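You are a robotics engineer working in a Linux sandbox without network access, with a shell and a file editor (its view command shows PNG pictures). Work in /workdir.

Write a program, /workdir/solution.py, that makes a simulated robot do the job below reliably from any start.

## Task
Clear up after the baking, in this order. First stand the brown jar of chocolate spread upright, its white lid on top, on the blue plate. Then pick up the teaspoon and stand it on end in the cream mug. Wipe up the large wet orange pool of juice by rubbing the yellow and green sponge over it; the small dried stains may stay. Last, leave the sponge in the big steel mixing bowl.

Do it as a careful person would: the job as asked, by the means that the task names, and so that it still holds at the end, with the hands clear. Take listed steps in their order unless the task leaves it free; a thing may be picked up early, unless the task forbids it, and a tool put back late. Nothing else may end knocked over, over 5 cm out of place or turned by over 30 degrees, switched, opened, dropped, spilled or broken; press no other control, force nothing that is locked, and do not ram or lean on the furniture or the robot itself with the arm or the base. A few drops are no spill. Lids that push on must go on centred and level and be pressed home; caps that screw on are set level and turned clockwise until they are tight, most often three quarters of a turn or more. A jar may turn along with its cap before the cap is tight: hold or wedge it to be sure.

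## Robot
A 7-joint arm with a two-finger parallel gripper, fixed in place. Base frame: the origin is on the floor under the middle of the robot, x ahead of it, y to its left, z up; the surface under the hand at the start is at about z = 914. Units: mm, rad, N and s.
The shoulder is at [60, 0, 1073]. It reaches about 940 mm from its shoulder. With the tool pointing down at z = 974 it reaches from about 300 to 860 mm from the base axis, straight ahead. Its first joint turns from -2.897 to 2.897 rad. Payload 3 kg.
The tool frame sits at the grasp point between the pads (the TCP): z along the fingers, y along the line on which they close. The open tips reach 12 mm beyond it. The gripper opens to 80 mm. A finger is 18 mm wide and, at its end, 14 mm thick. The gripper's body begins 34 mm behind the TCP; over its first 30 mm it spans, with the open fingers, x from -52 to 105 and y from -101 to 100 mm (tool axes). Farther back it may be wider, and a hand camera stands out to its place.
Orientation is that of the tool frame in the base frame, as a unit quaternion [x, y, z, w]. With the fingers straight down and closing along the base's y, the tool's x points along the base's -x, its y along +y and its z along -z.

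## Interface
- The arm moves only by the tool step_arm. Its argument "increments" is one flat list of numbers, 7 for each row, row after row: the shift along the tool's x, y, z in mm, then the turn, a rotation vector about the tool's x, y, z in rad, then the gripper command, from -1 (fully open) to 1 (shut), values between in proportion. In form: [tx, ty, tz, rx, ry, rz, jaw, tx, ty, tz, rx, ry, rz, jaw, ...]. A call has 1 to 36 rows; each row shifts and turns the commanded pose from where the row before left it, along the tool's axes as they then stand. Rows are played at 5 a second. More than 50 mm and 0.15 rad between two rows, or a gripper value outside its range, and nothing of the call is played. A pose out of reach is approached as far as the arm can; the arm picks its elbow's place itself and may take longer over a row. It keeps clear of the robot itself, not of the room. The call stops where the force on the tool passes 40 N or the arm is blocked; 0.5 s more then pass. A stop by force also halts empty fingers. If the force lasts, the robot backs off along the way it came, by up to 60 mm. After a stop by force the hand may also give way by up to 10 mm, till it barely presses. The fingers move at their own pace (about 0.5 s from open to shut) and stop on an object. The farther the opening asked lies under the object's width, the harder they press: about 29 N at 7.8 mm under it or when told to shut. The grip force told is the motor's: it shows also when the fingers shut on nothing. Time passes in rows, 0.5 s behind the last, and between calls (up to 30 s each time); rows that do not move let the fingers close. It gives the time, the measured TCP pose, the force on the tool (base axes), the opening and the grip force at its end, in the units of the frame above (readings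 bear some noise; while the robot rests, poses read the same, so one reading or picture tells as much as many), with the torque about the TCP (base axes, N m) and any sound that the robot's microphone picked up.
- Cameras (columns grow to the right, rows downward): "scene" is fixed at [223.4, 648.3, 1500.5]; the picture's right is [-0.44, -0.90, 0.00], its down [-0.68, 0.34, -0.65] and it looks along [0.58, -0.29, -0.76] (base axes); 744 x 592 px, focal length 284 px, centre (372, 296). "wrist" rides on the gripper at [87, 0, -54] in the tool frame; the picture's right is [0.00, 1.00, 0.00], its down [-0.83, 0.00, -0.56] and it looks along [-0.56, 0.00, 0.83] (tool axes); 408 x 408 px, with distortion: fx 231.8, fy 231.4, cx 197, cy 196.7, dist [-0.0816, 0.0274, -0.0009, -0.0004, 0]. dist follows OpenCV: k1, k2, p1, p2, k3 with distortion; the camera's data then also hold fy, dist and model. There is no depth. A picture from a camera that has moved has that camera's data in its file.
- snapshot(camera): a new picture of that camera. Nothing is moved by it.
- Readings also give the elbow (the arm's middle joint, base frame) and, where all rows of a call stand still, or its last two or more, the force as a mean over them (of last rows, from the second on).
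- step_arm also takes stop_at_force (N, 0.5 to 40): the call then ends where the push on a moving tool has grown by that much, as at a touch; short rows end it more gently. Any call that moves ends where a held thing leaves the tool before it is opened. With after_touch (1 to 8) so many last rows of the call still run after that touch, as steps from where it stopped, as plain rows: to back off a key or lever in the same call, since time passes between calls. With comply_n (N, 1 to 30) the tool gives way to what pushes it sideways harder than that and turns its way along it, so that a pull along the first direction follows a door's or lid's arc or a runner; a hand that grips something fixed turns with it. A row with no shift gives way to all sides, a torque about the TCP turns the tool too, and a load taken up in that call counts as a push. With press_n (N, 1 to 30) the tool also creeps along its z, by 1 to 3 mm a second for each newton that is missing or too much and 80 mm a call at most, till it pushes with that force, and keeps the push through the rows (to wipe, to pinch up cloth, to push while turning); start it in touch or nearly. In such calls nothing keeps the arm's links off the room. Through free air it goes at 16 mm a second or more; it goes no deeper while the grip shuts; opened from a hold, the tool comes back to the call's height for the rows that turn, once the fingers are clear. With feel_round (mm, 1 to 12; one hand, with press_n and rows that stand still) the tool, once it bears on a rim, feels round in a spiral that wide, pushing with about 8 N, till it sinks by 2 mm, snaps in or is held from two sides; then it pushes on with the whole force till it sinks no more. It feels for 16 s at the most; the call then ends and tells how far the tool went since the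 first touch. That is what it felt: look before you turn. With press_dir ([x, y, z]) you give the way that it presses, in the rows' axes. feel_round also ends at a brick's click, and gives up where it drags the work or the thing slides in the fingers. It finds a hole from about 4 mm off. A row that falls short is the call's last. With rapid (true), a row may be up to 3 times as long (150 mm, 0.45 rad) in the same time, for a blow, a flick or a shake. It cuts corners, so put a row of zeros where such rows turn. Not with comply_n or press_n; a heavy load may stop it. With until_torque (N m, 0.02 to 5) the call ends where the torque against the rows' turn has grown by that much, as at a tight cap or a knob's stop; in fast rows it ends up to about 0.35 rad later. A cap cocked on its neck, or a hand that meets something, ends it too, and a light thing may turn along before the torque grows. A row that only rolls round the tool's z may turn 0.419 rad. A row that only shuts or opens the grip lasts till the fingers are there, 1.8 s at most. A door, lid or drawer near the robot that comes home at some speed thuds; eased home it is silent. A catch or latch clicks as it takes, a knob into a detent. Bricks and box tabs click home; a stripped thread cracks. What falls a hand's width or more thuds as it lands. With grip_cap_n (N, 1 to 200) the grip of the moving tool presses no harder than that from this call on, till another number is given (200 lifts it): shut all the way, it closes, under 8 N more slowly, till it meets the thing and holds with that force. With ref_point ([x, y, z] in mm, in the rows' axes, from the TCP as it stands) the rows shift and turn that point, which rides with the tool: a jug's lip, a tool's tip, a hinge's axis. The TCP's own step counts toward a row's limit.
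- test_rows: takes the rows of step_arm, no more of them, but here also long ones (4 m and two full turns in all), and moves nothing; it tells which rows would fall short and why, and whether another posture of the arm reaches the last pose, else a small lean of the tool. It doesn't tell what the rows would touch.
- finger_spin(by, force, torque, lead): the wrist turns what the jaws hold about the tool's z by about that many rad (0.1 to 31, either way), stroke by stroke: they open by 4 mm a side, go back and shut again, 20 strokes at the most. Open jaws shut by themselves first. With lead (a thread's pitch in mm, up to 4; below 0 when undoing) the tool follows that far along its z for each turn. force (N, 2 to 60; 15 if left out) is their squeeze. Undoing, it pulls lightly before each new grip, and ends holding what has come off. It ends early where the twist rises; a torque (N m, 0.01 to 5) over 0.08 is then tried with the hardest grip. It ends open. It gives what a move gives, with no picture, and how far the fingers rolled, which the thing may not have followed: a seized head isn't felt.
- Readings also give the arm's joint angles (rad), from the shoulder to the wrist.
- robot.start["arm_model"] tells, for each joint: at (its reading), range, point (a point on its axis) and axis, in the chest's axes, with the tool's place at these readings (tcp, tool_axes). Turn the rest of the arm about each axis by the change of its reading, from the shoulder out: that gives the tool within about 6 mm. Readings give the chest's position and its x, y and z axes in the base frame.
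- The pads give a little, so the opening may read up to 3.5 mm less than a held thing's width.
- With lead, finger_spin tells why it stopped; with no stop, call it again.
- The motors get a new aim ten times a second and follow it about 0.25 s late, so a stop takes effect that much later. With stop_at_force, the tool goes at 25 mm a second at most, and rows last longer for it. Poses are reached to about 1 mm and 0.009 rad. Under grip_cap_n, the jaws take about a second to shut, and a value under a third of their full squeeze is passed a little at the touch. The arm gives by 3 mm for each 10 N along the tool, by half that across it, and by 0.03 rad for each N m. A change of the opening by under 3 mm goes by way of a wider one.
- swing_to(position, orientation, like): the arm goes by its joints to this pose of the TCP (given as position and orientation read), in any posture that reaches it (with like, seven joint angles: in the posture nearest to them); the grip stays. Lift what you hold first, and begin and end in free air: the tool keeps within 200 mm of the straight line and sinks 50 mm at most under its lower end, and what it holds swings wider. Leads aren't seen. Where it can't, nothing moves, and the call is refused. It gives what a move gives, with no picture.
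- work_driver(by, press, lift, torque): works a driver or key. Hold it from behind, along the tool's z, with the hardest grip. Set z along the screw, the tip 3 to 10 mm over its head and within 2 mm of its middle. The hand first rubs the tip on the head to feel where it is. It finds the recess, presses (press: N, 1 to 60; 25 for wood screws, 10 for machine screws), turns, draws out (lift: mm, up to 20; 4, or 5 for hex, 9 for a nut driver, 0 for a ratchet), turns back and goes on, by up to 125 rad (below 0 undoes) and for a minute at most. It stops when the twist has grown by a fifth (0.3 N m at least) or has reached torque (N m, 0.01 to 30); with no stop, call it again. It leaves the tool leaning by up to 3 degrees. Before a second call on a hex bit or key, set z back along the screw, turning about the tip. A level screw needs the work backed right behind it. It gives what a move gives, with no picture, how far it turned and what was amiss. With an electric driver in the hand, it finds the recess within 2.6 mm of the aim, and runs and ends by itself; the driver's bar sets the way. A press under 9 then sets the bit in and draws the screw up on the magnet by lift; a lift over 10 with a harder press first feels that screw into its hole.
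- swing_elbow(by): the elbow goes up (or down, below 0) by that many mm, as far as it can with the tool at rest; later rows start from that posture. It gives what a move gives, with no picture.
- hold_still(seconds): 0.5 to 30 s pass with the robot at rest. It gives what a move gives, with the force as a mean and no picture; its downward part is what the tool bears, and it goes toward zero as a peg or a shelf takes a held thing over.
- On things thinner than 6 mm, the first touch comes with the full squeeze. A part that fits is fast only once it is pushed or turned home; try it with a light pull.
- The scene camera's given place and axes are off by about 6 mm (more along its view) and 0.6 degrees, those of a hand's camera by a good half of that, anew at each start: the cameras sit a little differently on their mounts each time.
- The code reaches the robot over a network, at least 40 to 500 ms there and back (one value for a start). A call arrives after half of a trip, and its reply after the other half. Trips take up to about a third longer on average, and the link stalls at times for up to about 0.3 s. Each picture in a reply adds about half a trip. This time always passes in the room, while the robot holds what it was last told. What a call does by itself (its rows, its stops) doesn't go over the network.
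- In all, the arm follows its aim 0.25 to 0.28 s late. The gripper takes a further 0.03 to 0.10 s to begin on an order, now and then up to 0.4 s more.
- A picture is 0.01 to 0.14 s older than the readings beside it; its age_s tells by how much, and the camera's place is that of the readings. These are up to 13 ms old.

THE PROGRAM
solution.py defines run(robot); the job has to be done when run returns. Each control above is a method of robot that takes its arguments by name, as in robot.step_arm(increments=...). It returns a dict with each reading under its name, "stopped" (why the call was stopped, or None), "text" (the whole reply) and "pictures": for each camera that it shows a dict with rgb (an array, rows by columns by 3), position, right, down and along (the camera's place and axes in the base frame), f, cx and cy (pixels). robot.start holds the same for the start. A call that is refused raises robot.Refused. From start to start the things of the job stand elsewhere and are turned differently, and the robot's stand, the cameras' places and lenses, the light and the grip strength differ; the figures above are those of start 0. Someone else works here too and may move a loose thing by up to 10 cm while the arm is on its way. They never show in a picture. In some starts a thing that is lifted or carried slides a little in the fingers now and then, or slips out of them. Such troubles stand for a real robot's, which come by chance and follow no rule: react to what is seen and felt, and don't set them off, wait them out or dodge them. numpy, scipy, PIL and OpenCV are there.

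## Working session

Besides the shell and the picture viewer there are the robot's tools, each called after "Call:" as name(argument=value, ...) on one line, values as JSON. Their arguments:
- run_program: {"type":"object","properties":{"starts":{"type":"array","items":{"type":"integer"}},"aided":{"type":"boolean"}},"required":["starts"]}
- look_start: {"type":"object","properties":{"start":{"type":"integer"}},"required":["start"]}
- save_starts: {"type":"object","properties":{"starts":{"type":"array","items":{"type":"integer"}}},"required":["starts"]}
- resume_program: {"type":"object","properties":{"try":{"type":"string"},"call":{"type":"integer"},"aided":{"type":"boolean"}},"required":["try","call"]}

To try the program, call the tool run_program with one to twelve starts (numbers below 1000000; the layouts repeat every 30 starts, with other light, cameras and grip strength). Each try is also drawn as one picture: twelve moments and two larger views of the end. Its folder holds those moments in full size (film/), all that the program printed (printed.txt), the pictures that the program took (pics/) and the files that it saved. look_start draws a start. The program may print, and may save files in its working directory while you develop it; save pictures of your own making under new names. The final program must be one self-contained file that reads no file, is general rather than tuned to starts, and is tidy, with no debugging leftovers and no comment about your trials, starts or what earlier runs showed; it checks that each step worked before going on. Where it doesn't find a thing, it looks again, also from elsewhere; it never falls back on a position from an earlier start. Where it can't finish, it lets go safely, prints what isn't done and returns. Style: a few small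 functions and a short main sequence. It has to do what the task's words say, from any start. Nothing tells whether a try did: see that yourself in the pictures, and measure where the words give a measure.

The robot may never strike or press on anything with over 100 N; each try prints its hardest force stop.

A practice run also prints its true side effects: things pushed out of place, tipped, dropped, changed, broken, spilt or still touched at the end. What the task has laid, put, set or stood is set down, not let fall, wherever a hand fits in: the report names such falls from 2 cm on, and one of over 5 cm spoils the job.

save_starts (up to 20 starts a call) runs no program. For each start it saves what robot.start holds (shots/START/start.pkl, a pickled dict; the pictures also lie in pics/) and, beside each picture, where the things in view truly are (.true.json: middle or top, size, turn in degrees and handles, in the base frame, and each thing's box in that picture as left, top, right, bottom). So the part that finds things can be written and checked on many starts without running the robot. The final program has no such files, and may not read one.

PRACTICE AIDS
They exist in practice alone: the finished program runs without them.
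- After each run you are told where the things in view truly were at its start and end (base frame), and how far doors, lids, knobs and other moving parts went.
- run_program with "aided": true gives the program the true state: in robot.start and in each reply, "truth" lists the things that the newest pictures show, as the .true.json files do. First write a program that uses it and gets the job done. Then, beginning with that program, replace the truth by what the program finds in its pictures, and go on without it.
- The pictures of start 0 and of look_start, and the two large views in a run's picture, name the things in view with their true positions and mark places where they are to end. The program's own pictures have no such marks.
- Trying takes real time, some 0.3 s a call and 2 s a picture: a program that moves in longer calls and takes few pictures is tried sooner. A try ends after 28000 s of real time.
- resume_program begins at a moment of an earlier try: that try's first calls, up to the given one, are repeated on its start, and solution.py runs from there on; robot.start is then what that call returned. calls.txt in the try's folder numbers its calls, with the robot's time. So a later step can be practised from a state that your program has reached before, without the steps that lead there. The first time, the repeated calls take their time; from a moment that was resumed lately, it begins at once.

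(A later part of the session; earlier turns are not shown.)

```bash
cd /workdir; md5sum solution.py dev/old/final_b.py; wc -l solution.py dev/p*_*.py; ls dev; df -h /workdir | tail -1; cat dev/build.sh dev/dropbuild.sh dev/drop.py
```

```text
12daf6865bde231d0482d6e2f39caf0d  solution.py
12daf6865bde231d0482d6e2f39caf0d  dev/old/final_b.py
  1193 solution.py
   208 dev/p1_arm.py
   328 dev/p2_see.py
   252 dev/p3_plan.py
   411 dev/p4_job.py
  2392 total
a.txt
aid.py
aided_main.py
b.txt
build.sh
drop.py
dropbuild.sh
drops.pkl
e10.py
e11.py
e12.py
e13.py
e14.py
e15.py
e16.py
e17.py
e18.py
e2.py
e20.py
e3.py
e4.py
e5.py
e6.py
e7.py
e8.py
e9.py
ed1.py
ev.py
exp1.py
gb_spoon.pkl
h3.pkl
harness.py
hd.pkl
hr.pkl
hs.pkl
lg.py
m.png
mkdrop.py
mkset.py
mont.py
mounts.pkl
old
p1_arm.py
p2_see.py
p3_plan.py
p4_job.py
pm.py
pv.py
resume.sh
set.pkl
spy.sh
st.py
st1.py
st2.py
st3.py
st4.py
st5.py
t1.py
t10.py
t11.py
t12.py
t13.py
t14.py
t15.py
t16.py
t17.py
t18.py
t19.py
t2.py
t20.py
t21.py
t22.py
t23.py
t24.py
t25.py
t26.py
t27.py
t28.py
t29.py
t3.py
t30.py
t31.py
t32.py
t33.py
t34.py
t35.py
t36.py
t37.py
t38.py
t39.py
t4.py
t40.py
t41.py
t42.py
t43.py
t44.py
t45.py
t46.py
t47.py
t48.py
t49.py
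t5.py
t50.py
t51.py
t52.py
t53.py
t54.py
t55.py
t56.py
t57.py
t58.py
t59.py
t6.py
t60.py
t61.py
t62.py
t63.py
t64.py
t65.py
t7.py
t8.py
t9.py
t_col.py
tmp_plan.py
tr.py
up.py
util.py
vv.py
/dev/vda        252G   12G   70G  15% /
#!/bin/sh
# build.sh [dev] : solution.py from the parts; with "dev" the logging harness is appended
cd /workdir/dev
cat p1_arm.py p2_see.py p3_plan.py p4_job.py > ../solution.py
[ "$1" = dev ] && cat harness.py >> ../solution.py
cd .. && python3 -c "import solution" && wc -l solution.py
#!/bin/sh
# dropbuild.sh "'sponge','dish'" : dev build with the drop test
cd /workdir/dev; sh build.sh dev; cat drop.py >> ../solution.py; echo "MODES=[$1]" >> ../solution.py; cd ..; python3 -c "import solution"

# ---- drop test (practice only): after the first lift of the spoon it is let fall on a chosen thing
_lift=Kitchen.lift;_dropped=[]
def _droplift(k):
    _lift(k);arm=k.arm
    if _dropped or arm.state['width']>12: return
    _dropped.append(1)
    rng=np.random.default_rng(int(abs(k.mount[0])*1e4));T=k.robot.T
    mode=MODES[rng.integers(len(MODES))]
    c=np.array(T['teaspoon']['centre']);p,R=arm.measured();local=R.T@(c-(p if c[2]>960 else k.way_back[0][:3]))
    b=k.places['bowl']
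    yaw=np.radians(T['steel mixing bowl']['yaw']);u=heading(yaw+np.pi/2);v=heading(yaw+np.pi)
    target,spread={'sponge':(k.places['sponge'],25),'dish':(b+240*u-10*v,45),'bowl':(b,40),'pods':(b+180*u+476*v,35),'mug':(k.places['mug'],35)}[mode]
    target=np.r_[target[:2],0]+np.r_[rng.normal(0,spread*.7,2),0]
    pts=k.obstacles(True)
    for h in range(55,260,15):
        ok=[q for q in [pose_at(target,0,bearing(target)+np.pi+twist_of(arm.pose)+t,arm.pose[4]*.6) for t in rng.permutation([-.8,-.4,0,.4,.8])] if wrist_strain(q)<2]
        for q in ok: q[:3]=target+(COUNTER+h)*UP-axes(q)@local
        ok=[q for q in ok if room([q,shifted(q,40*UP),shifted(q,80*UP)],40,pts,[[local-[70,0,20],local+[70,0,20]]])>15]
        if ok: break
    q=ok[0];arm.travel(shifted(q,max(0,COUNTER+200-q[2])*UP));arm.move(q);arm.grip(36);arm.move(shifted(q,max(20,COUNTER+200-q[2])*UP))
    print('DROP',mode,target[:2].round(),h)
    raise Trouble('dropped for the test')
Kitchen.lift=_droplift
```

```bash
cd /workdir; cat dev/p1_arm.py dev/p2_see.py
```

```text
"""Clear up after the baking: jar onto the plate, spoon into the mug, wipe the juice, sponge into the bowl.

Lengths are in mm and angles in rad, in the base frame. A pose of the hand is (x, y, z, yaw, lean):
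yaw is the heading of the hand's camera side, and lean swings the fingers from straight down to that side.
"""
from collections import namedtuple
from contextlib import suppress
from itertools import product

import cv2
import numpy as np
from scipy import ndimage
from scipy.optimize import least_squares
from scipy.spatial import cKDTree
from scipy.spatial.transform import Rotation

COUNTER = 914.0
SHOULDER = np.array([60.0, 0.0, 1073.0])
UP = np.array([0.0, 0.0, 1.0])
TRAVEL_Z, SWING_Z = COUNTER + 240, COUNTER + 285
CUPBOARD_Z, CUPBOARD_RANGE = COUNTER + 415, 680.0    # wall cupboards hang over the back of the counter

LID_RADIUS, LID_HEIGHT, JAR_HEIGHT, JAR_GRIP = 35.8, 19.0, 113.0, 11.0    # it is gripped so far below its top
PLATE_RADIUS, PLATE_RIM, PLATE_FLOOR = 99.0, COUNTER + 19, COUNTER + 6
BOWL_RADIUS, BOWL_RIM, BOWL_FLOOR = 129.0, COUNTER + 124, COUNTER + 4
MUG_RADIUS, MUG_HANDLE, MUG_RIM, MUG_FLOOR = 39.0, 69.0, COUNTER + 95, COUNTER + 7
SPOON_LENGTH, SPOON_OPENING = 140.0, 36.0
SPONGE_HEIGHT = 32.0
ENOUGH_ROOM = 12.0


class Trouble(Exception):
    """A step did not go as planned."""


# ---------------------------------------------------------------- moving

def heading(angle):
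    return np.array([np.cos(angle), np.sin(angle), 0.0])


def bearing(point):
    return np.arctan2(point[1] - SHOULDER[1], point[0] - SHOULDER[0])


def apart(a, b):
    return np.hypot(a[0] - b[0], a[1] - b[1])


def alike(a, b):
    return apart(a, b) < 6 and np.abs(a - b)[3:].max() < 0.1


def axes(pose):
    return Rotation.from_euler("ZYX", [pose[3], -pose[4], np.pi]).as_matrix()


def pose_at(point, z, yaw=None, lean=0.0):
    """A pose over the point, its yaw wound into the wrist's range; by default the camera looks outward."""
    inward = bearing(point) + np.pi
    twist = 0.0 if yaw is None else (yaw - inward + 2.35) % (2 * np.pi) - 2.35
    return np.array([point[0], point[1], z, inward + twist, lean])


def shifted(pose, shift):
    return pose + np.r_[shift, 0.0, 0.0]


def ducked(pose, floor=COUNTER):
    """The pose, lowered to keep the top of the wrist under the cupboards, but not below the floor."""
    crown = pose[:3] - 290 * axes(pose)[:, 2] + 45 * abs(np.sin(pose[4])) * UP
    ceiling = CUPBOARD_Z + 2 * max(0.0, CUPBOARD_RANGE - np.hypot(*crown[:2]))
    return shifted(pose, np.clip(ceiling - crown[2], floor - pose[2], 0.0) * UP)


def line(start, end, step=40.0, turn=0.13):
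    count = max(np.linalg.norm((end - start)[:3]) / step, np.linalg.norm((end - start)[3:]) / turn)
    return list(np.linspace(start, end, max(1, int(np.ceil(count - 1e-6))) + 1)[1:])


def arc(start, end, step=40.0):
    """Poses from start to end on a way that bends round the shoulder."""
    path = line(start, end, step * 0.8)
    angles = np.linspace(bearing(start), bearing(end), len(path) + 1)[1:]
    ranges = np.linspace(apart(start, SHOULDER), apart(end, SHOULDER), len(path) + 1)[1:]
    return [np.r_[(SHOULDER + r * heading(a))[:2], pose[2:]] for pose, a, r in zip(path, angles, ranges)]


def twist_of(pose):
    return pose[3] - bearing(pose) - np.pi


def hub(pose, twist):
    """A pose in the free air, between this one and the base, at which the arm can change its posture."""
    outward = np.clip(bearing(pose), -1.6, 1.6)
    return np.r_[(SHOULDER + 510 * heading(outward))[:2], SWING_Z, outward + np.pi + twist, 0.0]


def way_in(pose):
    """Poses that lead up from the pose and in to the free air in front of the cupboards.

    The hand straightens on the way; only fingers that point outward keep some of their lean.
    """
    top = np.r_[pose[:2], max(pose[2], TRAVEL_Z), pose[3:]]
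    inner = shifted(top, min(0.0, 540 - apart(pose, SHOULDER)) * heading(bearing(pose)))
    inner[4] = np.clip(pose[4], -0.45, 0.45) if pose[4] * np.cos(twist_of(pose)) < 0 else 0.0
    return [ducked(step, pose[2]) for step in line(pose, top) + line(top, inner)]


class Arm:
    """The arm and its gripper; keeps track of the commanded pose."""

    def __init__(self, robot):
        self.robot, self.state, self.jaw = robot, robot.start, -1.0
        self.take_measured_pose()

    def measured(self):
        return np.array(self.state["position"]), Rotation.from_quat(self.state["orientation"]).as_matrix()

    def take_measured_pose(self):
        self.position, self.frame = self.measured()
        yaw, lean = np.arctan2(self.frame[0, 1], -self.frame[1, 1]), np.arctan2(self.frame[2, 0], -self.frame[2, 2])
        self.pose = pose_at(self.position, self.position[2], yaw, lean)

    def arrive(self, state, pose):
        """Take in the reply to a move; False if the arm was stopped or fell short."""
        self.state = state
        position, frame = self.measured()
        miss, turn = position - pose[:3], Rotation.from_matrix(axes(pose).T @ frame).as_rotvec()
        if state["stopped"] or np.linalg.norm(miss) > 4 or np.linalg.norm(turn) > 0.03:
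            self.take_measured_pose()
        else:
            self.pose, self.position = pose, pose[:3] + 0.6 * miss
            self.frame = axes(pose) @ Rotation.from_rotvec(0.3 * turn).as_matrix()
        return not state["stopped"] and "short by" not in state["text"]

    def rows(self, path):
        rows, position, frame = [], self.position, self.frame
        for pose in path:
            turn = Rotation.from_matrix(frame.T @ axes(pose)).as_rotvec()
            rows += [*frame.T @ (pose[:3] - position), *turn, self.jaw]
            position, frame = pose[:3], axes(pose)
        return [float(value) for value in rows]

    def follow(self, path, **options):
        """Play the poses; False if the arm was stopped or fell short."""
        path = [pose for a, b in zip([self.pose] + path, path) for pose in line(a, b, 46.0, 0.135)]
        for first in range(0, len(path), 36):
            part = path[first:first + 36]
            if not self.arrive(self.robot.step_arm(increments=self.rows(part), **options), part[-1]):
                return False
        return True

    def move(self, *poses, step=40.0):
        if not self.follow([pose for a, b in zip((self.pose,) + poses, poses) for pose in line(a, b, step)]):
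            raise Trouble(f"the arm stopped on its way ({self.state['stopped'] or 'out of reach'})")

    def swing(self, pose):
        """Go to a pose in the free air by the joints, ending with the elbow up."""
        like = [float(bearing(pose)), -0.2, 0.0, 1.9, 0.0, 1.35, float(-twist_of(pose))]
        state = self.robot.swing_to(position=pose[:3].tolist(), like=like,
                                    orientation=Rotation.from_matrix(axes(pose)).as_quat().tolist())
        if not self.arrive(state, pose):
            raise Trouble(f"the arm stopped in a swing ({state['stopped']})")

    def travel(self, pose):
        """Go to the pose by way of the free air; wide turns of the wrist are made there, and odd postures undone."""
        upper_roll, fore_roll = np.abs(self.state["joint angles"])[[2, 4]]
        if abs(twist_of(pose) - twist_of(self.pose)) > 0.9 or upper_roll > 0.7 or fore_roll > 1.5:
            self.follow(way_in(self.pose) + [hub(self.pose, twist_of(self.pose))])
            if self.state["stopped"] or self.pose[2] < TRAVEL_Z - 40:
                raise Trouble("the arm did not get out into the free air")
            self.swing(hub(self.pose, twist_of(pose)))
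        if min(self.pose[2], pose[2]) >= TRAVEL_Z:
            self.move(*arc(self.pose, pose))
        else:
            leave, come = way_in(self.pose), way_in(pose)[::-1]
            self.move(*leave, *arc(leave[-1], come[0]), *come[1:], pose)

    def retrace(self, way_back):
        """Leave a low place by the way that led there."""
        self.move(*[pose for pose in way_back if pose[2] > self.pose[2] + 5] or [self.pose], step=25)

    def feel(self, pose, force, step=5.0):
        """Go slowly to the pose; True if something was touched on the way."""
        return not self.follow(line(self.pose, pose, step), stop_at_force=force)

    def touch_down(self, pose):
        """Go down till the fingertips touch, which they are expected to at the pose at the latest; True if they do."""
        return self.feel(shifted(pose, 4 * UP), 3) or self.feel(shifted(pose, -5 * UP), 3, 1.5)

    def grip(self, opening, **options):
        """Set the fingers' opening (0 shuts them) and return what it reads once they have come to rest."""
        self.jaw = 1 - min(opening, 80) / 40.0
        for _ in range(4):
            marks = np.array([opening, self.state["width"]])
            if self.follow([self.pose] * 3, **options) and np.abs(marks - self.state["width"]).min() < 2:
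                break
        return self.state["width"]

    def release(self, opening):
        """Open the fingers without scraping their tips over the counter."""
        if self.pose[2] < COUNTER + 20:
            self.move(shifted(self.pose, 2 * UP))
        self.grip(opening)

    def holds(self):
        return self.state["grasp_force"] > 1 and self.state["width"] > 0.6


# ---------------------------------------------------------------- seeing

Top = namedtuple("Top", "light red yellow glare step")


class View:
    """A picture with its camera.

    light, red and yellow are log colours, taken relative to the counter's; glare marks what is washed out.
    """

    def __init__(self, picture, mount=np.zeros(6), in_front=()):
        self.picture = picture
        self.set_mount(mount)
        free = np.ones(picture["rgb"].shape[:2], np.uint8)
        for corners in in_front:
            cv2.fillConvexPoly(free, cv2.convexHull(self.project(corners).astype(np.int32)), 0)
        self.free = np.pad(cv2.erode(free, np.ones((9, 9)))[1:-1, 1:-1], 1)
        rgb = blur(picture["rgb"].astype(np.float32), 0.6)
        r, g, b = np.log(rgb + 8).transpose(2, 0, 1)
        light, tints = (r + g + b) / 3, np.stack([r - g, g - b])
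        self.glare = ramp(rgb.mean(axis=2), 240, 253)
        grey = (self.free > 0) & (np.abs(tints).max(axis=0) < 0.22)
        self.light = light - np.percentile(light[grey], 75)
        grey &= self.glare < 0.3
        white = np.median(tints[:, grey & (light >= np.median(light[grey]))], axis=1)
        self.red, self.yellow = tints - white[:, None, None] * (1 - self.glare)

    def set_mount(self, mount):
        """Correct the camera's given place by a shift and a turn, both in its own axes."""
        frame = np.column_stack([self.picture[axis] for axis in ("right", "down", "along")])
        self.position = self.picture["position"] + frame @ mount[:3]
        self.frame = frame @ Rotation.from_rotvec(mount[3:]).as_matrix()

    def project(self, points):
        lens, local = self.picture, (points - self.position) @ self.frame
        k1, k2, p1, p2, _ = lens.get("dist", np.zeros(5))
        x, y = (np.clip(local[..., axis] / np.maximum(local[..., 2], 1e-3), -3, 3) for axis in (0, 1))
        r2 = np.minimum(x * x + y * y, 2.0)
        swell = 1 + k1 * r2 + k2 * r2 * r2
        column = x * swell + 2 * p1 * x * y + p2 * (r2 + 2 * x * x)
        row = y * swell + 2 * p2 * x * y + p1 * (r2 + 2 * y * y)
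        return np.stack([lens["cx"] + lens["f"] * column, lens["cy"] + lens.get("fy", lens["f"]) * row], axis=-1)


def read(image, pixels):
    return cv2.remap(image.astype(np.float32), pixels.astype(np.float32), None, cv2.INTER_LINEAR,
                     borderMode=cv2.BORDER_REPLICATE)


def blur(image, sigma):
    return cv2.GaussianBlur(image, (0, 0), sigma)


def ramp(values, low, high):
    return np.clip((values - low) / (high - low), 0, 1)


def grain(image):
    """The image's edges as complex numbers whose angle is twice the edge's direction."""
    return (cv2.Sobel(image, -1, 1, 0) + 1j * cv2.Sobel(image, -1, 0, 1)) ** 2 / 64


def blue(top):
    return ramp(-top.yellow, 0.15, 0.3) * ramp(-top.red, 0.03, 0.12)


def green_or_yellow(top):
    green = ramp(-top.red, 0.2, 0.35) * ramp(top.yellow, 0.1, 0.2) * ramp(-top.light, 0.3, 0.5)
    return np.maximum(green, ramp(top.yellow - 2 * np.abs(top.red), 0.3, 0.5))


def orange(top):
    return ramp(top.red + top.yellow + 0.45 * np.minimum(top.light, 0), 0.05, 0.15) * ramp(top.red, 0.02, 0.07)


def cream(top):
    tint = blur(top.yellow - top.red + 0.05 * np.clip(top.light, -0.6, 0), 1.0)
    return ramp(tint, 0.015, 0.05) * ramp(-np.abs(top.red - 0.05), -0.1, -0.07) * ramp(-top.yellow, -0.4, -0.3)


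def bright(top):
    return ramp(top.light, -0.45, -0.05)


def bare(top):
    return ramp(-np.abs(top.light), -0.4, -0.25) * ramp(-np.hypot(top.red, top.yellow), -0.12, -0.07)


def steel(top):
    return ramp(-top.light, 0.0, 0.3) * ramp(-np.hypot(top.red, top.yellow), -0.4, -0.25)


def shiny(top):
    level = np.clip(160 + 100 * top.light, 0, 255).astype(np.uint8)
    ground = cv2.medianBlur(level, 2 * int(30 / top.step) + 1).astype(np.float32)
    tint = ramp(top.red, -0.15, -0.08) * ramp(-top.yellow, -0.4, -0.25)
    return ramp(np.abs(level - ground), 5, 25) * ramp(ground, 95, 115) * tint


def ring(radius):
    return np.array([radius * heading(a) for a in np.arange(48) * np.pi / 24])


def mirrored(half):
    return np.r_[half, np.array(half)[::-1] * [1, -1, 1]]


def placed(points, place):
    """The points of a model, turned and shifted to a place (x, y, yaw)."""
    return Rotation.from_rotvec(place[2] * UP).apply(points) + [place[0], place[1], 0.0]


SPOON_BOWL = np.array([[47 + 23.5 * np.cos(a), 14.5 * np.sin(a), 3 - 2.5 * np.cos(a)]
                       for a in np.linspace(2.9, -2.9, 36)])
SPOON_SIDE = np.array([[x, 0, -depth] for x, depth in (
    (-6, -1.7), (0, -1.7), (6, -1.6), (11, -1.3), (15, -0.7), (19, 0.6), (23, 2.8), (27, 5), (31, 6.5), (36, 7.7),
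    (42, 8.8), (48, 9.7), (54, 10.5), (60, 11.1), (65, 11.6), (68, 12), (70, 12.9), (68.5, 14.2), (67, 15.3),
    (65, 16.4), (62, 17.6), (58, 18.6), (53, 19), (47, 18.4), (41, 17.2), (36, 15.7), (32, 14), (29, 12.3),
    (26.5, 10.4), (24.5, 8.3), (23, 6.2), (21, 4.2), (18.5, 2.6), (15, 1.4), (11, 0.9), (6, 0.6), (0, 0.5))])
SPOON_HANDLE = np.array([[-70, 2, -5], [-67, 4.2, -5], [-40, 3.9, -2], [-10, 3.1, 3], [21, 2.3, 6]])
SPOON_LINE = np.linspace([-65, 0, COUNTER], [60, 0, COUNTER], 11)
SPONGE_TOP = mirrored([[45, 30, 0], [-45, 30, 0]])

# A thing is found by its outline at height z, its colour (down to a depth) and a margin of other colours round it.
# It looks the same again after a turn by its period, and it counts as seen from its least score on.
Thing = namedtuple("Thing", "name outline z colour margin period least depth", defaults=(0,))
JAR = Thing("jar", ring(LID_RADIUS), BOWL_FLOOR + JAR_HEIGHT, bright, 40, 0, 0.55)
BOWL = Thing("bowl", ring(BOWL_RADIUS), BOWL_RIM, steel, 20, 0, 0.28)
PLATE = Thing("plate", ring(PLATE_RADIUS), PLATE_RIM, blue, 20, 0, 0.4)
MUG = Thing("mug", ring(MUG_RADIUS - 3), MUG_RIM, cream, 20, 0, 0.33, depth=92)
SPOON = Thing("spoon", mirrored([*SPOON_HANDLE, *SPOON_BOWL[:18]]), COUNTER + 8, shiny, 14, 2 * np.pi, 0.46)
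SPONGE = Thing("sponge", SPONGE_TOP, COUNTER + SPONGE_HEIGHT, green_or_yellow, 12, np.pi, 0.55)
POOL = Thing("pool", ring(45), COUNTER, orange, 45, 0, 0.42)


def patch(centre, half, z, step):
    ticks = np.arange(-half, half + step / 2, step)
    x, y = np.meshgrid(centre[0] + ticks, centre[1] + ticks)
    return np.stack([x, y, np.full_like(x, z)], axis=-1)


def from_above(views, colour, grid):
    """The colour and the edges that the views agree on over a level grid."""
    weights, colours, edges = [], [], []
    for view in views:
        pixels, step = view.project(grid), grid[0, 1, 0] - grid[0, 0, 0]
        top = Top(*(read(image, pixels) for image in (view.light, view.red, view.yellow, view.glare)), step)
        edge = grain(top.light) + 2 * grain(top.yellow)
        weights.append(cv2.erode(read(view.free, pixels), np.ones((3, 3))))
        colours.append(colour(top))
        edges.append(edge / (np.abs(edge) + 0.03 ** 2))
    weights = weights / np.maximum(np.sum(weights, axis=0), 0.7 * len(views))
    return (weights * colours).sum(axis=0), (weights * edges).sum(axis=0)


def template(thing, yaw, step):
    """Kernels that answer to the thing's colour and to its edges."""
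    half = int((np.linalg.norm(thing.outline, axis=1).max() + thing.margin) / step) + 3
    mask = np.zeros((2 * half + 1,) * 2, np.uint8)
    corners = placed(thing.outline, (0, 0, yaw))[:, :2] / step + half
    cv2.fillPoly(mask, [np.round(16 * corners).astype(np.int32)], 255, cv2.LINE_AA, 4)
    inside = blur(mask.astype(np.float32) / 255, 0.5)
    away = step * ndimage.distance_transform_edt(inside < 0.5)
    around = (away > 2) & (away < thing.margin)
    edge = grain(inside)
    return inside / inside.sum() - around / around.sum(), edge / np.abs(edge).sum()


def match(views, thing, centre, half, yaws, step, avoid=()):
    """The best place (x, y, yaw) for the thing within half of the centre, and its score from 0 to 1."""
    border = len(template(thing, 0, step)[0]) // 2
    grid = patch(centre, (half // step + border) * step, thing.z, step)
    colour, edges = from_above(views, thing.colour, grid)
    if thing.depth:
        below = from_above(views, lambda top: np.maximum(thing.colour(top), top.glare), grid - thing.depth * UP)[0]
        colour *= 0.3 + 0.7 * below
    allowed = np.pad(np.ones(np.array(colour.shape) - 2 * border, bool), border)
    spots = np.moveaxis(grid, -1, 0)
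    allowed &= (np.abs(apart(spots, SHOULDER) - 600) < 360) & (np.abs(bearing(spots)) < 2.0)
    for spot in avoid:
        allowed &= apart(spots, spot) > 60
    best = (np.r_[centre[:2], 0.0], 0.0)
    for yaw in yaws:
        by_colour, by_edge = template(thing, yaw, step)
        tint = cv2.filter2D(colour, -1, by_colour)
        shape = cv2.filter2D(edges.real, -1, by_edge.real) + cv2.filter2D(edges.imag, -1, by_edge.imag)
        scores = np.sqrt(tint.clip(0) * shape.clip(0)) * allowed
        if scores.max() > best[1]:
            best = (np.r_[grid.reshape(-1, 3)[scores.argmax(), :2], yaw], scores.max())
    return best


def locate(views, thing, centre, half, avoid=()):
    """Match the thing roughly, then finely."""
    step = 2.5 if thing.period else 4.0
    place, score = match(views, thing, centre, half, np.arange(0, thing.period + 0.01, 0.1), step, avoid)
    yaws = place[2] + np.linspace(-0.09, 0.09, 7) if thing.period else [0.0]
    place, fine_score = match(views, thing, place, 8, yaws, 1.5)
    return place, max(score, fine_score)


def lid_edges(view, lid, reach):
    """Points on the lid's outline, their normals in the picture and the edge pixels within reach of them."""
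    circle = ring(LID_RADIUS)
    points = circle - LID_HEIGHT * UP * (circle @ (view.position - lid) > LID_RADIUS ** 2)[:, None]
    pixels = view.project(lid + points)
    ahead = view.project(lid + points + np.cross(UP, circle) / 50) - pixels
    normals = ahead[:, ::-1] * [-1, 1] / np.linalg.norm(ahead, axis=1, keepdims=True)
    lines = pixels[:, None] + np.arange(-reach, reach + 0.1, 0.25)[:, None] * normals[:, None]
    whiteness = np.exp(view.light) + 2 * np.clip(view.yellow, -0.2, 0.08)
    drop = -ndimage.gaussian_filter1d(read(whiteness, lines), 4, order=1, mode="nearest")
    found = (drop.max(axis=1) > 0.006) & (read(view.free, lines).min(axis=1) > 0.99)
    return points[found], normals[found], lines[np.arange(len(lines)), drop.argmax(axis=1)][found]


def fit_lid(views, lid, mount, mount_doubt):
    """Fit the top of the lid and the camera's mount to the views; also gives the share of edges that agree."""
    def misses(values):
        for view in views:
            view.set_mount(values[3:])
        return np.concatenate([np.sum((view.project(values[:3] + points) - pixels) * normals, axis=1)
                               for view, (points, normals, pixels) in zip(views, edges)])
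    values = guess = np.r_[lid, mount]
    doubt = np.r_[50, 50, 2, mount_doubt * np.array([3, 3, 5, 0.004, 0.004, 0.004])]
    for reach in (14, 7, 3):
        edges = [lid_edges(view, values[:3], reach) for view in views]
        values = least_squares(lambda v: np.r_[misses(v), (v - guess) / doubt], values, x_scale=doubt,
                               loss="soft_l1", f_scale=reach / 6).x
    return values[:3], values[3:], np.sum(np.abs(misses(values)) < 1.5) / (48 * len(views))


def support(views, curves, spread):
    """How well the edges that the views share follow each curve (n by m by 3) in the last one, from -1 to 1."""
    pixels = views[-1].project(curves)
    ahead = np.gradient(pixels, axis=1) @ [1, 1j]
    edges = np.array([grain(view.light) + 2 * grain(view.yellow) + 2 * grain(view.red) for view in views])
    edges = np.mean(edges / (np.abs(edges) + 0.012 ** 2), axis=0)
    found = read(blur(edges.real, spread), pixels) + 1j * read(blur(edges.imag, spread), pixels)
    return -np.mean((found * np.conj(ahead) / (ahead + 1e-9)).real * read(views[-1].free, pixels), axis=1)


def fit_held_spoon(views, position, frame, tip, axis, side):
    """The held spoon's tip and axis in the tool's axes, given what they were, and the score of the fit.

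    With side 0 the fingers hold the handle's edges; with 1 or -1 it has rolled over and lies flat between them.
    """
    grip = np.array([-2.0, 0.0, 10.0])
    outline = (SPOON_SIDE if side else SPOON_BOWL) - [SPOON_LENGTH / 2, 0, 0]
    best = before = np.array([np.arctan2(axis[2], axis[0]), 0.0, (tip - grip) @ axis])
    for spans, counts, spread in (((0.8, 0.06, 28), (65, 7, 29), 1.5), ((0.06, 0.02, 4), (13, 9, 13), 0.6)):
        tries = best + np.array(list(product(*map(np.linspace, -np.array(spans), spans, counts))))
        turns = Rotation.from_euler("YZX", tries * [-1, 1, 0] + [0, 0, np.pi - side * np.pi / 2]).as_matrix()
        tips = grip + tries[:, 2:] * turns[:, :, 0]
        curves = np.einsum("nij,mj->nmi", turns, outline) + tips[:, None]
        scores = support(views, curves @ frame.T + position, spread)
        pick = np.argmax(scores - np.abs(tries - before) @ [0.1, 0.0, 0.003])
        best = tries[pick]
    return tips[pick] + [0, 12.0 * side, 0], turns[pick, :, 0], scores[pick]


def handle_scores(mug, view):
    """How well the view shows thin handles that lean on the mug's rim and stick out, in rows by where they lean."""
    angles, offsets, handles = np.arange(0, 2 * np.pi, 0.06), (-24, -12, 0, 12, 24), []
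    for angle, rim, ahead, aside in product(angles, (28, 34), offsets, offsets):
        foot = np.r_[mug[:2], MUG_FLOOR] + ahead * heading(angle) + aside * heading(angle + np.pi / 2)
        rest = np.r_[mug[:2], MUG_RIM] + rim * heading(angle)
        along = (rest - foot) / np.linalg.norm(rest - foot)
        handles.append(np.linspace(rest + 3 * along, foot + (SPOON_LENGTH - 3) * along, 20))
    return support([view], np.array(handles), 0.8).reshape(len(angles), -1)


def wet_spots(view, centre):
    """Points of the orange patch round the centre."""
    grid = patch(centre, 130, COUNTER, 2.0)
    labels = ndimage.label(from_above([view], orange, grid)[0] > 0.5)[0]
    middle = labels[50:81, 50:81]
    return grid[ndimage.binary_fill_holes(labels == np.bincount(middle[middle > 0], minlength=2)[1:].argmax() + 1)]


def bare_counter(views, centre, spoon):
    """Spots within easy reach where the counter is bare but for the spoon, and the border of the bare stretches."""
    grid = patch(centre, 440, COUNTER, 3.0)
    seen = from_above(views, lambda top: np.ones_like(top.light), grid)[0]
    colour, edges = from_above(views, bare, grid)
    free = (seen > 0.5) & (colour > 0.85 * seen) & (np.abs(edges) < 0.3 * seen)
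    if spoon is not None:
        free |= cKDTree(placed(SPOON_LINE, spoon)[:, :2]).query(grid[..., :2])[0] < 22
    free = ndimage.median_filter(free, 5)
    spots = grid[::7, ::7][ndimage.binary_erosion(free, iterations=8)[::7, ::7]]
    near = (np.abs(apart(spots.T, SHOULDER) - 520) < 160) & (np.abs(bearing(spots.T)) < 1.75)
    return spots[near], grid[free & ~ndimage.binary_erosion(free)]


def agreement(views, pixels):
    """How alike the views' fine detail is at their pixels (views by levels by rows by columns), up to 1."""
    details = [view.light - blur(view.light, 3) for view in views]
    scores = []
    for level in zip(*pixels):
        seen = np.array([read(view.free, spots) for view, spots in zip(views, level)])
        values = seen * [read(detail, spots) for detail, spots in zip(details, level)]
        own = (values ** 2).sum(axis=0)
        shared = (values.sum(axis=0) ** 2 - own) / np.maximum(seen.sum(axis=0) - 1, 2.5)
        scores.append(blur(shared, 1.8) / (blur(own, 1.8) + 4 * 0.012 ** 2))
    return np.array(scores)


def standing_points(views, centre):
    """Points on whatever stands on the counter: where the views agree at one height better than at any other."""
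    grids = np.array([patch(centre, 440, z, 4.0) for z in np.arange(COUNTER, COUNTER + 300, 8)])
    pixels = [view.project(grids) for view in views]
    scores = agreement(views, pixels)
    likely, rivals = scores > 0.4, []
    for spots in pixels:
        cells, best = tuple(np.clip(spots[likely] / 3, 0, 199).astype(int).T), np.zeros((200, 200))
        np.maximum.at(best, cells, scores[likely])
        rivals.append(best[cells])
    lag = np.ones(scores.shape)
    lag[likely] = np.sort(rivals, axis=0)[-2] - scores[likely]
    solid = (scores > 0.55) & (lag < 0.05)
    solid &= ndimage.uniform_filter(solid.astype(float), 3) > 0.2
    solid = ndimage.binary_dilation(solid, np.ones((1, 3, 3)), 3, lag < 0.15)
    tops = np.where(solid, grids[..., 2], 0).max(axis=0)
    under = (grids[..., 2] <= tops) & (tops > COUNTER + 20)
    under &= ~ndimage.binary_erosion(under, iterations=2)
    return grids[:, ::2, ::2][under[:, ::2, ::2]]
```

```bash
cd /workdir; cat dev/p3_plan.py
```

```text
# ---------------------------------------------------------------- planning

# way leads down to the grip and leaves the hand so much room; tip and axis are the spoon's, in the tool's axes.
Grip = namedtuple("Grip", "room way opening tip axis", defaults=(None, None))

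SPONGE_BOX = np.array([[-45, -30, -10], [45, 30, 22]])    # about a tool that holds it by its middle


def hand_boxes(opening):
    """The hand as boxes (low corner, high corner) in the tool's axes."""
    gap = opening / 2
    return np.array([
        [[-10, gap, -8], [10, gap + 16, 12]], [[-10, -gap - 16, -8], [10, -gap, 12]],
        [[-11, gap, -34], [11, gap + 28, -8]], [[-11, -gap - 28, -34], [11, -gap, -8]],
        [[-22, -102, -60], [22, 102, -34]], [[-32, -104, -105], [32, 104, -60]],
        [[-53, -30, -105], [-30, 30, -55]], [[72, -18, -88], [112, 18, -48]],
        [[30, -10, -125], [95, 10, -72]], [[-55, -55, -290], [55, 55, -105]]], float)


def corners_of(box):
    return np.array(list(product(*box.T)))


def box_gaps(pose, boxes, points):
    """The distance of each point from boxes that ride with the tool."""
    local = ((points - pose[:3]) @ axes(pose))[:, None]
    return np.linalg.norm(np.maximum(np.maximum(boxes[:, 0] - local, local - boxes[:, 1]), 0), axis=2).min(axis=1)


def sponge_gaps(sponge, points):
    """The distance of each point from the sponge, as it lies at a place (x, y, yaw)."""
    return box_gaps(pose_at(sponge, COUNTER + 22, sponge[2]), SPONGE_BOX[None], points)


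def forearm(pose):
    """Roughly where the elbow and the wrist are, with the elbow up; None if the arm can't take the pose."""
    along = axes(pose)[:, 2]
    flange = pose[:3] - 207 * along
    across = heading(bearing(flange) + np.pi / 2)
    side = np.cross(across, along)
    wrist = flange + 88 * side / np.linalg.norm(side)
    span = np.linalg.norm(wrist - SHOULDER)
    if not 250 < span < 712:
        return None
    out = (wrist - SHOULDER) / span
    ahead = (span ** 2 + 327 ** 2 - 393 ** 2) / (2 * span)
    elbow = SHOULDER + ahead * out + np.sqrt(327 ** 2 - ahead ** 2) * np.cross(out, across)
    bend = np.arctan2(np.cross(wrist - elbow, along) @ across, (wrist - elbow) @ along) - 0.21
    return (elbow, wrist) if bend > -0.48 else None


def room(poses, opening, points, held=()):
    """How much room the forearm, the hand and boxes that it holds have at these poses; below 0 if out of reach."""
    least, boxes = 100.0, np.array([*hand_boxes(opening), *held])
    for pose in poses:
        joints = forearm(pose)
        if joints is None:
            return -50.0
        elbow, wrist = joints
        bone = elbow - wrist
        share = np.clip((points - wrist) @ bone / (bone @ bone), 0, 1)
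        beside = np.linalg.norm(points - wrist - share[:, None] * bone, axis=1).min() - 70
        near = points[np.linalg.norm(points - pose[:3] + 120 * axes(pose)[:, 2], axis=1) < 240]
        least = box_gaps(pose, boxes, near).min(initial=min(least, beside))
    return least


def wall(centre, radius, top, foot_radius=None):
    """Points on the side of a round thing that stands on the counter."""
    points = []
    for z in np.arange(top, COUNTER, -10.0):
        share = np.sqrt((z - COUNTER) / (top - COUNTER))
        r = radius if foot_radius is None else foot_radius + (radius - foot_radius) * share
        points += [[*(centre[:2] + r * heading(a)[:2]), z] for a in np.arange(0, 2 * np.pi, 9 / r)]
    return np.array(points)


def way_down(pose, opening, points, held=()):
    """The roomiest way down to the pose and back up with what is then held, as (room, poses from the top)."""
    low = [shifted(pose, 25 * UP), pose]
    gap, ways = room(low, opening, points), []
    for drift in [np.zeros(3)] + [50 * heading(a) for a in np.arange(6) * np.pi / 3]:
        high = [shifted(pose, 110 * UP + drift), shifted(pose, 80 * UP + drift), shifted(pose, 50 * UP + drift / 2)]
        between = [(a + b) / 2 for a, b in zip(high, high[1:] + low)]
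        ways.append((min(gap, room(high + between, opening, points, held)), high + low))
        if gap <= 0 or ways[-1][0] >= min(gap, ENOUGH_ROOM):
            break
    return max(ways, key=lambda way: way[0])


def spoon_grip(spoon, back, lean, points, flip=0.0, skew=0.0):
    """A grip this far behind the spoon's middle; with a skew the closing fingers turn the spoon into line."""
    point = np.r_[spoon[:2], COUNTER + 7] - back * heading(spoon[2])
    tips = 12 * np.cos(lean) + 9 * abs(np.sin(lean))
    pose = pose_at(point, COUNTER + tips + 1, spoon[2] + skew + flip, lean)
    axis = axes(pose).T @ heading(spoon[2] + skew)
    tip = axes(pose).T @ (point - pose[:3]) + (SPOON_LENGTH / 2 + back) * axis
    opening = SPOON_OPENING + 30 * skew ** 2
    scoop = [[tip - length * axis] * 2 for length in (0, 20, 40)]
    gap, way = way_down(pose, opening, points, scoop)
    return Grip(min(gap, room([pose], 0, points)), way, opening, tip, axis)


def spoon_stands(mug, tip, axis, points):
    """Ways to stand the held spoon in the mug, as (merit, poses from over the mug into it), the best first.

    The fingers should point straight outward; a turn to the right costs most, as it rolls the forearm's wide side down.
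    """
    stands = []
    for (turn, cost), slope, rise in product(((0, 0), (0.3, 4), (0.6, 7), (-0.3, 10)), (0.0, 0.15, 0.3), (0, 10)):
        outward = bearing(mug) + turn
        pose = pose_at(mug, 0, outward + np.pi, slope - np.arctan2(axis[0], axis[2]))
        foot = np.r_[mug[:2], MUG_FLOOR + rise] - 40 * slope * heading(outward)
        pose[:3] = foot - axes(pose) @ tip
        over = shifted(pose, np.r_[mug[:2], MUG_RIM + 25] - foot)
        gap = room([pose, (pose + over) / 2, over], 30, points)
        stands.append((min(gap, ENOUGH_ROOM) - 0.5 * rise - 8 * slope - cost, [over, pose]))
    return sorted(stands, key=lambda stand: -stand[0])


def best_first(rated):
    return [plan for _, plan in sorted(rated, key=lambda pair: -pair[0])]


def grips_to_stand(spoon, mug, points):
    """Slanted grips on the handle from which the spoon can be stood in the mug, the best first."""
    rated = []
    for lean, back in product((0.7, 0.55, 0.4), (34.0, 42.0)):
        grip = spoon_grip(spoon, back, lean, points)
        strain = wrist_strain(grip.way[-1])
        if grip.room >= ENOUGH_ROOM and strain < 8:
            merit = spoon_stands(mug, grip.tip, grip.axis, points)[0][0]
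            if merit > -2:
                rated.append((merit - strain + 0.3 * min(grip.room, 30) - 5 * abs(lean - 0.55) - 0.15 * back, grip))
    return best_first(rated)


def grips_to_shift(spoon, mug, points):
    """Any grips that get the spoon out of a tight place, the best first; none turns it under the mug's handle."""
    rated = []
    for askew in (0.0, 0.35, 0.7, 1.0):
        for back, lean, flip, skew in product((28, 45, 15, 0, 56), (0, 0.3, -0.3), (0, np.pi), {askew, -askew}):
            grip = spoon_grip(spoon, back, lean, points, flip, skew)
            scoop = spoon - back * heading(spoon[2]) + (back + 50) * heading(spoon[2] + skew)
            crowding = max(0, 0.6 * (98 - apart(scoop, mug)), 20 - apart(points.T, scoop).min())
            strain = 10 * abs(lean) + 12 * askew + 0.2 * abs(back - 32) + wrist_strain(grip.way[-1]) + crowding
            if grip.room > 3 and back + 18 * askew < 64:
                rated.append((1.5 * min(grip.room, ENOUGH_ROOM + 3) - strain, grip))
        if any(merit > 10 for merit, _ in rated):
            break
    return best_first(rated)


def wrist_strain(pose):
    """A cost that grows as the last joint nears its stops."""
    return 25 * max(0.0, abs(twist_of(pose) - 0.8) - 2.2) ** 2


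def way_to_lay_spoon(grip, spots, border, mug, points):
    """A way down that lays the held spoon on one of the spots, within the border, for a grip at a slant."""
    flip, others = 0.0 if grip.axis[0] > 0 else np.pi, cKDTree(np.r_[border, points][:, :2])
    rated = []
    for spot, twist in product(spots, np.arange(-1.6, 2.9, 0.4)):
        spoon = np.r_[spot[:2], bearing(spot) + np.pi + twist]
        gap = others.query(placed(SPOON_LINE, spoon)[:, :2])[0].min()
        if gap > 25:
            rated.append((min(gap, 50) - 3 * abs(twist - 0.6) - 0.07 * apart(spot, grip.way[-1]), spoon))
    for needed, spoon in product((2 * ENOUGH_ROOM, ENOUGH_ROOM), best_first(rated)):
        pose = pose_at(spoon, 0, spoon[2] + flip, grip.way[-1][4])
        pose[:3] = np.r_[spoon[:2], COUNTER + 7] + SPOON_LENGTH / 2 * heading(spoon[2]) - axes(pose) @ grip.tip
        if wrist_strain(pose) < 2 and room([pose], SPOON_OPENING, points) > needed:
            gap, way = way_down(pose, SPOON_OPENING, points)
            if gap > ENOUGH_ROOM and any(regrip.room > needed for regrip in grips_to_stand(spoon, mug, points)):
                return way
    raise Trouble("there is no free place on the counter")


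def lane_to_free_spoon(spoon, sponge, spots, border, points):
    """A lane along which shut fingertips, set on the spoon's back, draw it clear and to one of the spots.

    The spoon may slide over the sponge, but not end there.
    """
    def gain(shift):
        gap = min(others.query((body + share * shift)[:, :2])[0].min() / share for share in (0.25, 0.5, 0.75, 1))
        return min(gap, sponge_gaps(sponge, body + shift).min())
    things, body = np.r_[border, points], placed(SPOON_LINE, spoon)
    others = cKDTree(things[sponge_gaps(sponge, things) > 25][:, :2])
    shifts = [(spot - spoon) * [1, 1, 0] for spot in spots if 50 < apart(spot, spoon) < 140]
    for shift in sorted(shifts, key=gain, reverse=True)[:6]:
        lanes = [np.linspace(point, point + shift, 4) for point in body[1::2]]
        merit, best = max((roomiest_yaw(lane, COUNTER + 20, 0, points)[0], k) for k, lane in enumerate(lanes))
        if merit > 0:
            return lanes[best]
    raise Trouble("there is no room to get at the spoon")


def sponge_grips(sponge, points):
    """Grips across the sponge, the best first."""
    rated = []
    for flip, along, opening in product((0, np.pi), (0, 12, -12), (80, 74)):
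        pose = pose_at(np.r_[sponge[:2], 0] + along * heading(sponge[2]), COUNTER + 22, sponge[2] + flip)
        grip = Grip(*way_down(pose, opening, points), opening)
        if grip.room > 0:
            rated.append((min(grip.room, 18) - 0.3 * abs(along) + 0.3 * opening - wrist_strain(pose), grip))
    return best_first(rated)


def sponge_shift(sponge, pool, points):
    """The shift, roughly towards the pool, that brings the sponge past the points to where it can be gripped."""
    def merit(shift):
        gap = min(sponge_gaps(sponge + share * shift, points).min() for share in np.linspace(0.2, 1, 5))
        grip_room = max((grip.room for grip in sponge_grips(sponge + shift, points)), default=0)
        return 2 * min(gap, 15) + min(grip_room, 25) - 0.04 * np.linalg.norm(shift)
    towards = np.arctan2(*(pool - sponge)[1::-1])
    shifts = [length * heading(towards + turn) for length in (45, 80, 120) for turn in np.linspace(-1.5, 1.5, 11)]
    return max(shifts, key=merit)


def roomiest_yaw(spots, z, opening, points):
    """The yaw that leaves the hand most room while it passes over the spots at this height, as (merit, yaw)."""
    def merit(twist):
        yaw = bearing(spots.mean(axis=0)) + np.pi + twist
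        poses = [pose_at(spot, z + rise, yaw) for spot in spots for rise in (0, 35, 70)]
        return min(room(poses, opening, points), 30) - 2 * abs(twist - 0.5), yaw
    return max(map(merit, np.arange(-1.25, 3.1, 0.25)))


def overlook(point, aside=0.0):
    """A pose from which the hand's camera looks down on the point."""
    outward, reaches = np.clip(bearing(point), -1.8, 1.8), (250, 400, 560, 830)
    reach = np.interp(apart(point, SHOULDER), reaches, (400, 400, 560, 660))
    lean = np.interp(apart(point, SHOULDER), reaches, (0.45, 0.0, 0.0, -0.4))
    spot = SHOULDER + reach * heading(outward) + aside * heading(outward + np.pi / 2)
    return ducked(pose_at(spot, COUNTER + 300, None, lean))


def jar_pose(point, z):
    """A pose whose fingers point outward, so that the arm reaches far with the jar upright."""
    return pose_at(point, z, bearing(point), 0.45)


def wiping_lanes(spots, crosswise):
    """The turning points of a zigzag over the spots."""
    centre = spots.mean(axis=0)
    angle = np.radians(cv2.minAreaRect(spots[:, :2].astype(np.float32))[2]) + crosswise * np.pi / 2
    along, across = heading(angle), heading(angle + np.pi / 2)
    ends, sides = (spots - centre) @ along, (spots - centre) @ across
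    lanes = np.linspace(0.75 * sides.min(), 0.75 * sides.max(), int(np.ptp(sides) / 40) + 2)
    return np.array([centre + lane * across + 0.9 * end * along
                     for k, lane in enumerate(lanes) for end in (ends.min(), ends.max())[::(-1) ** k]])
```

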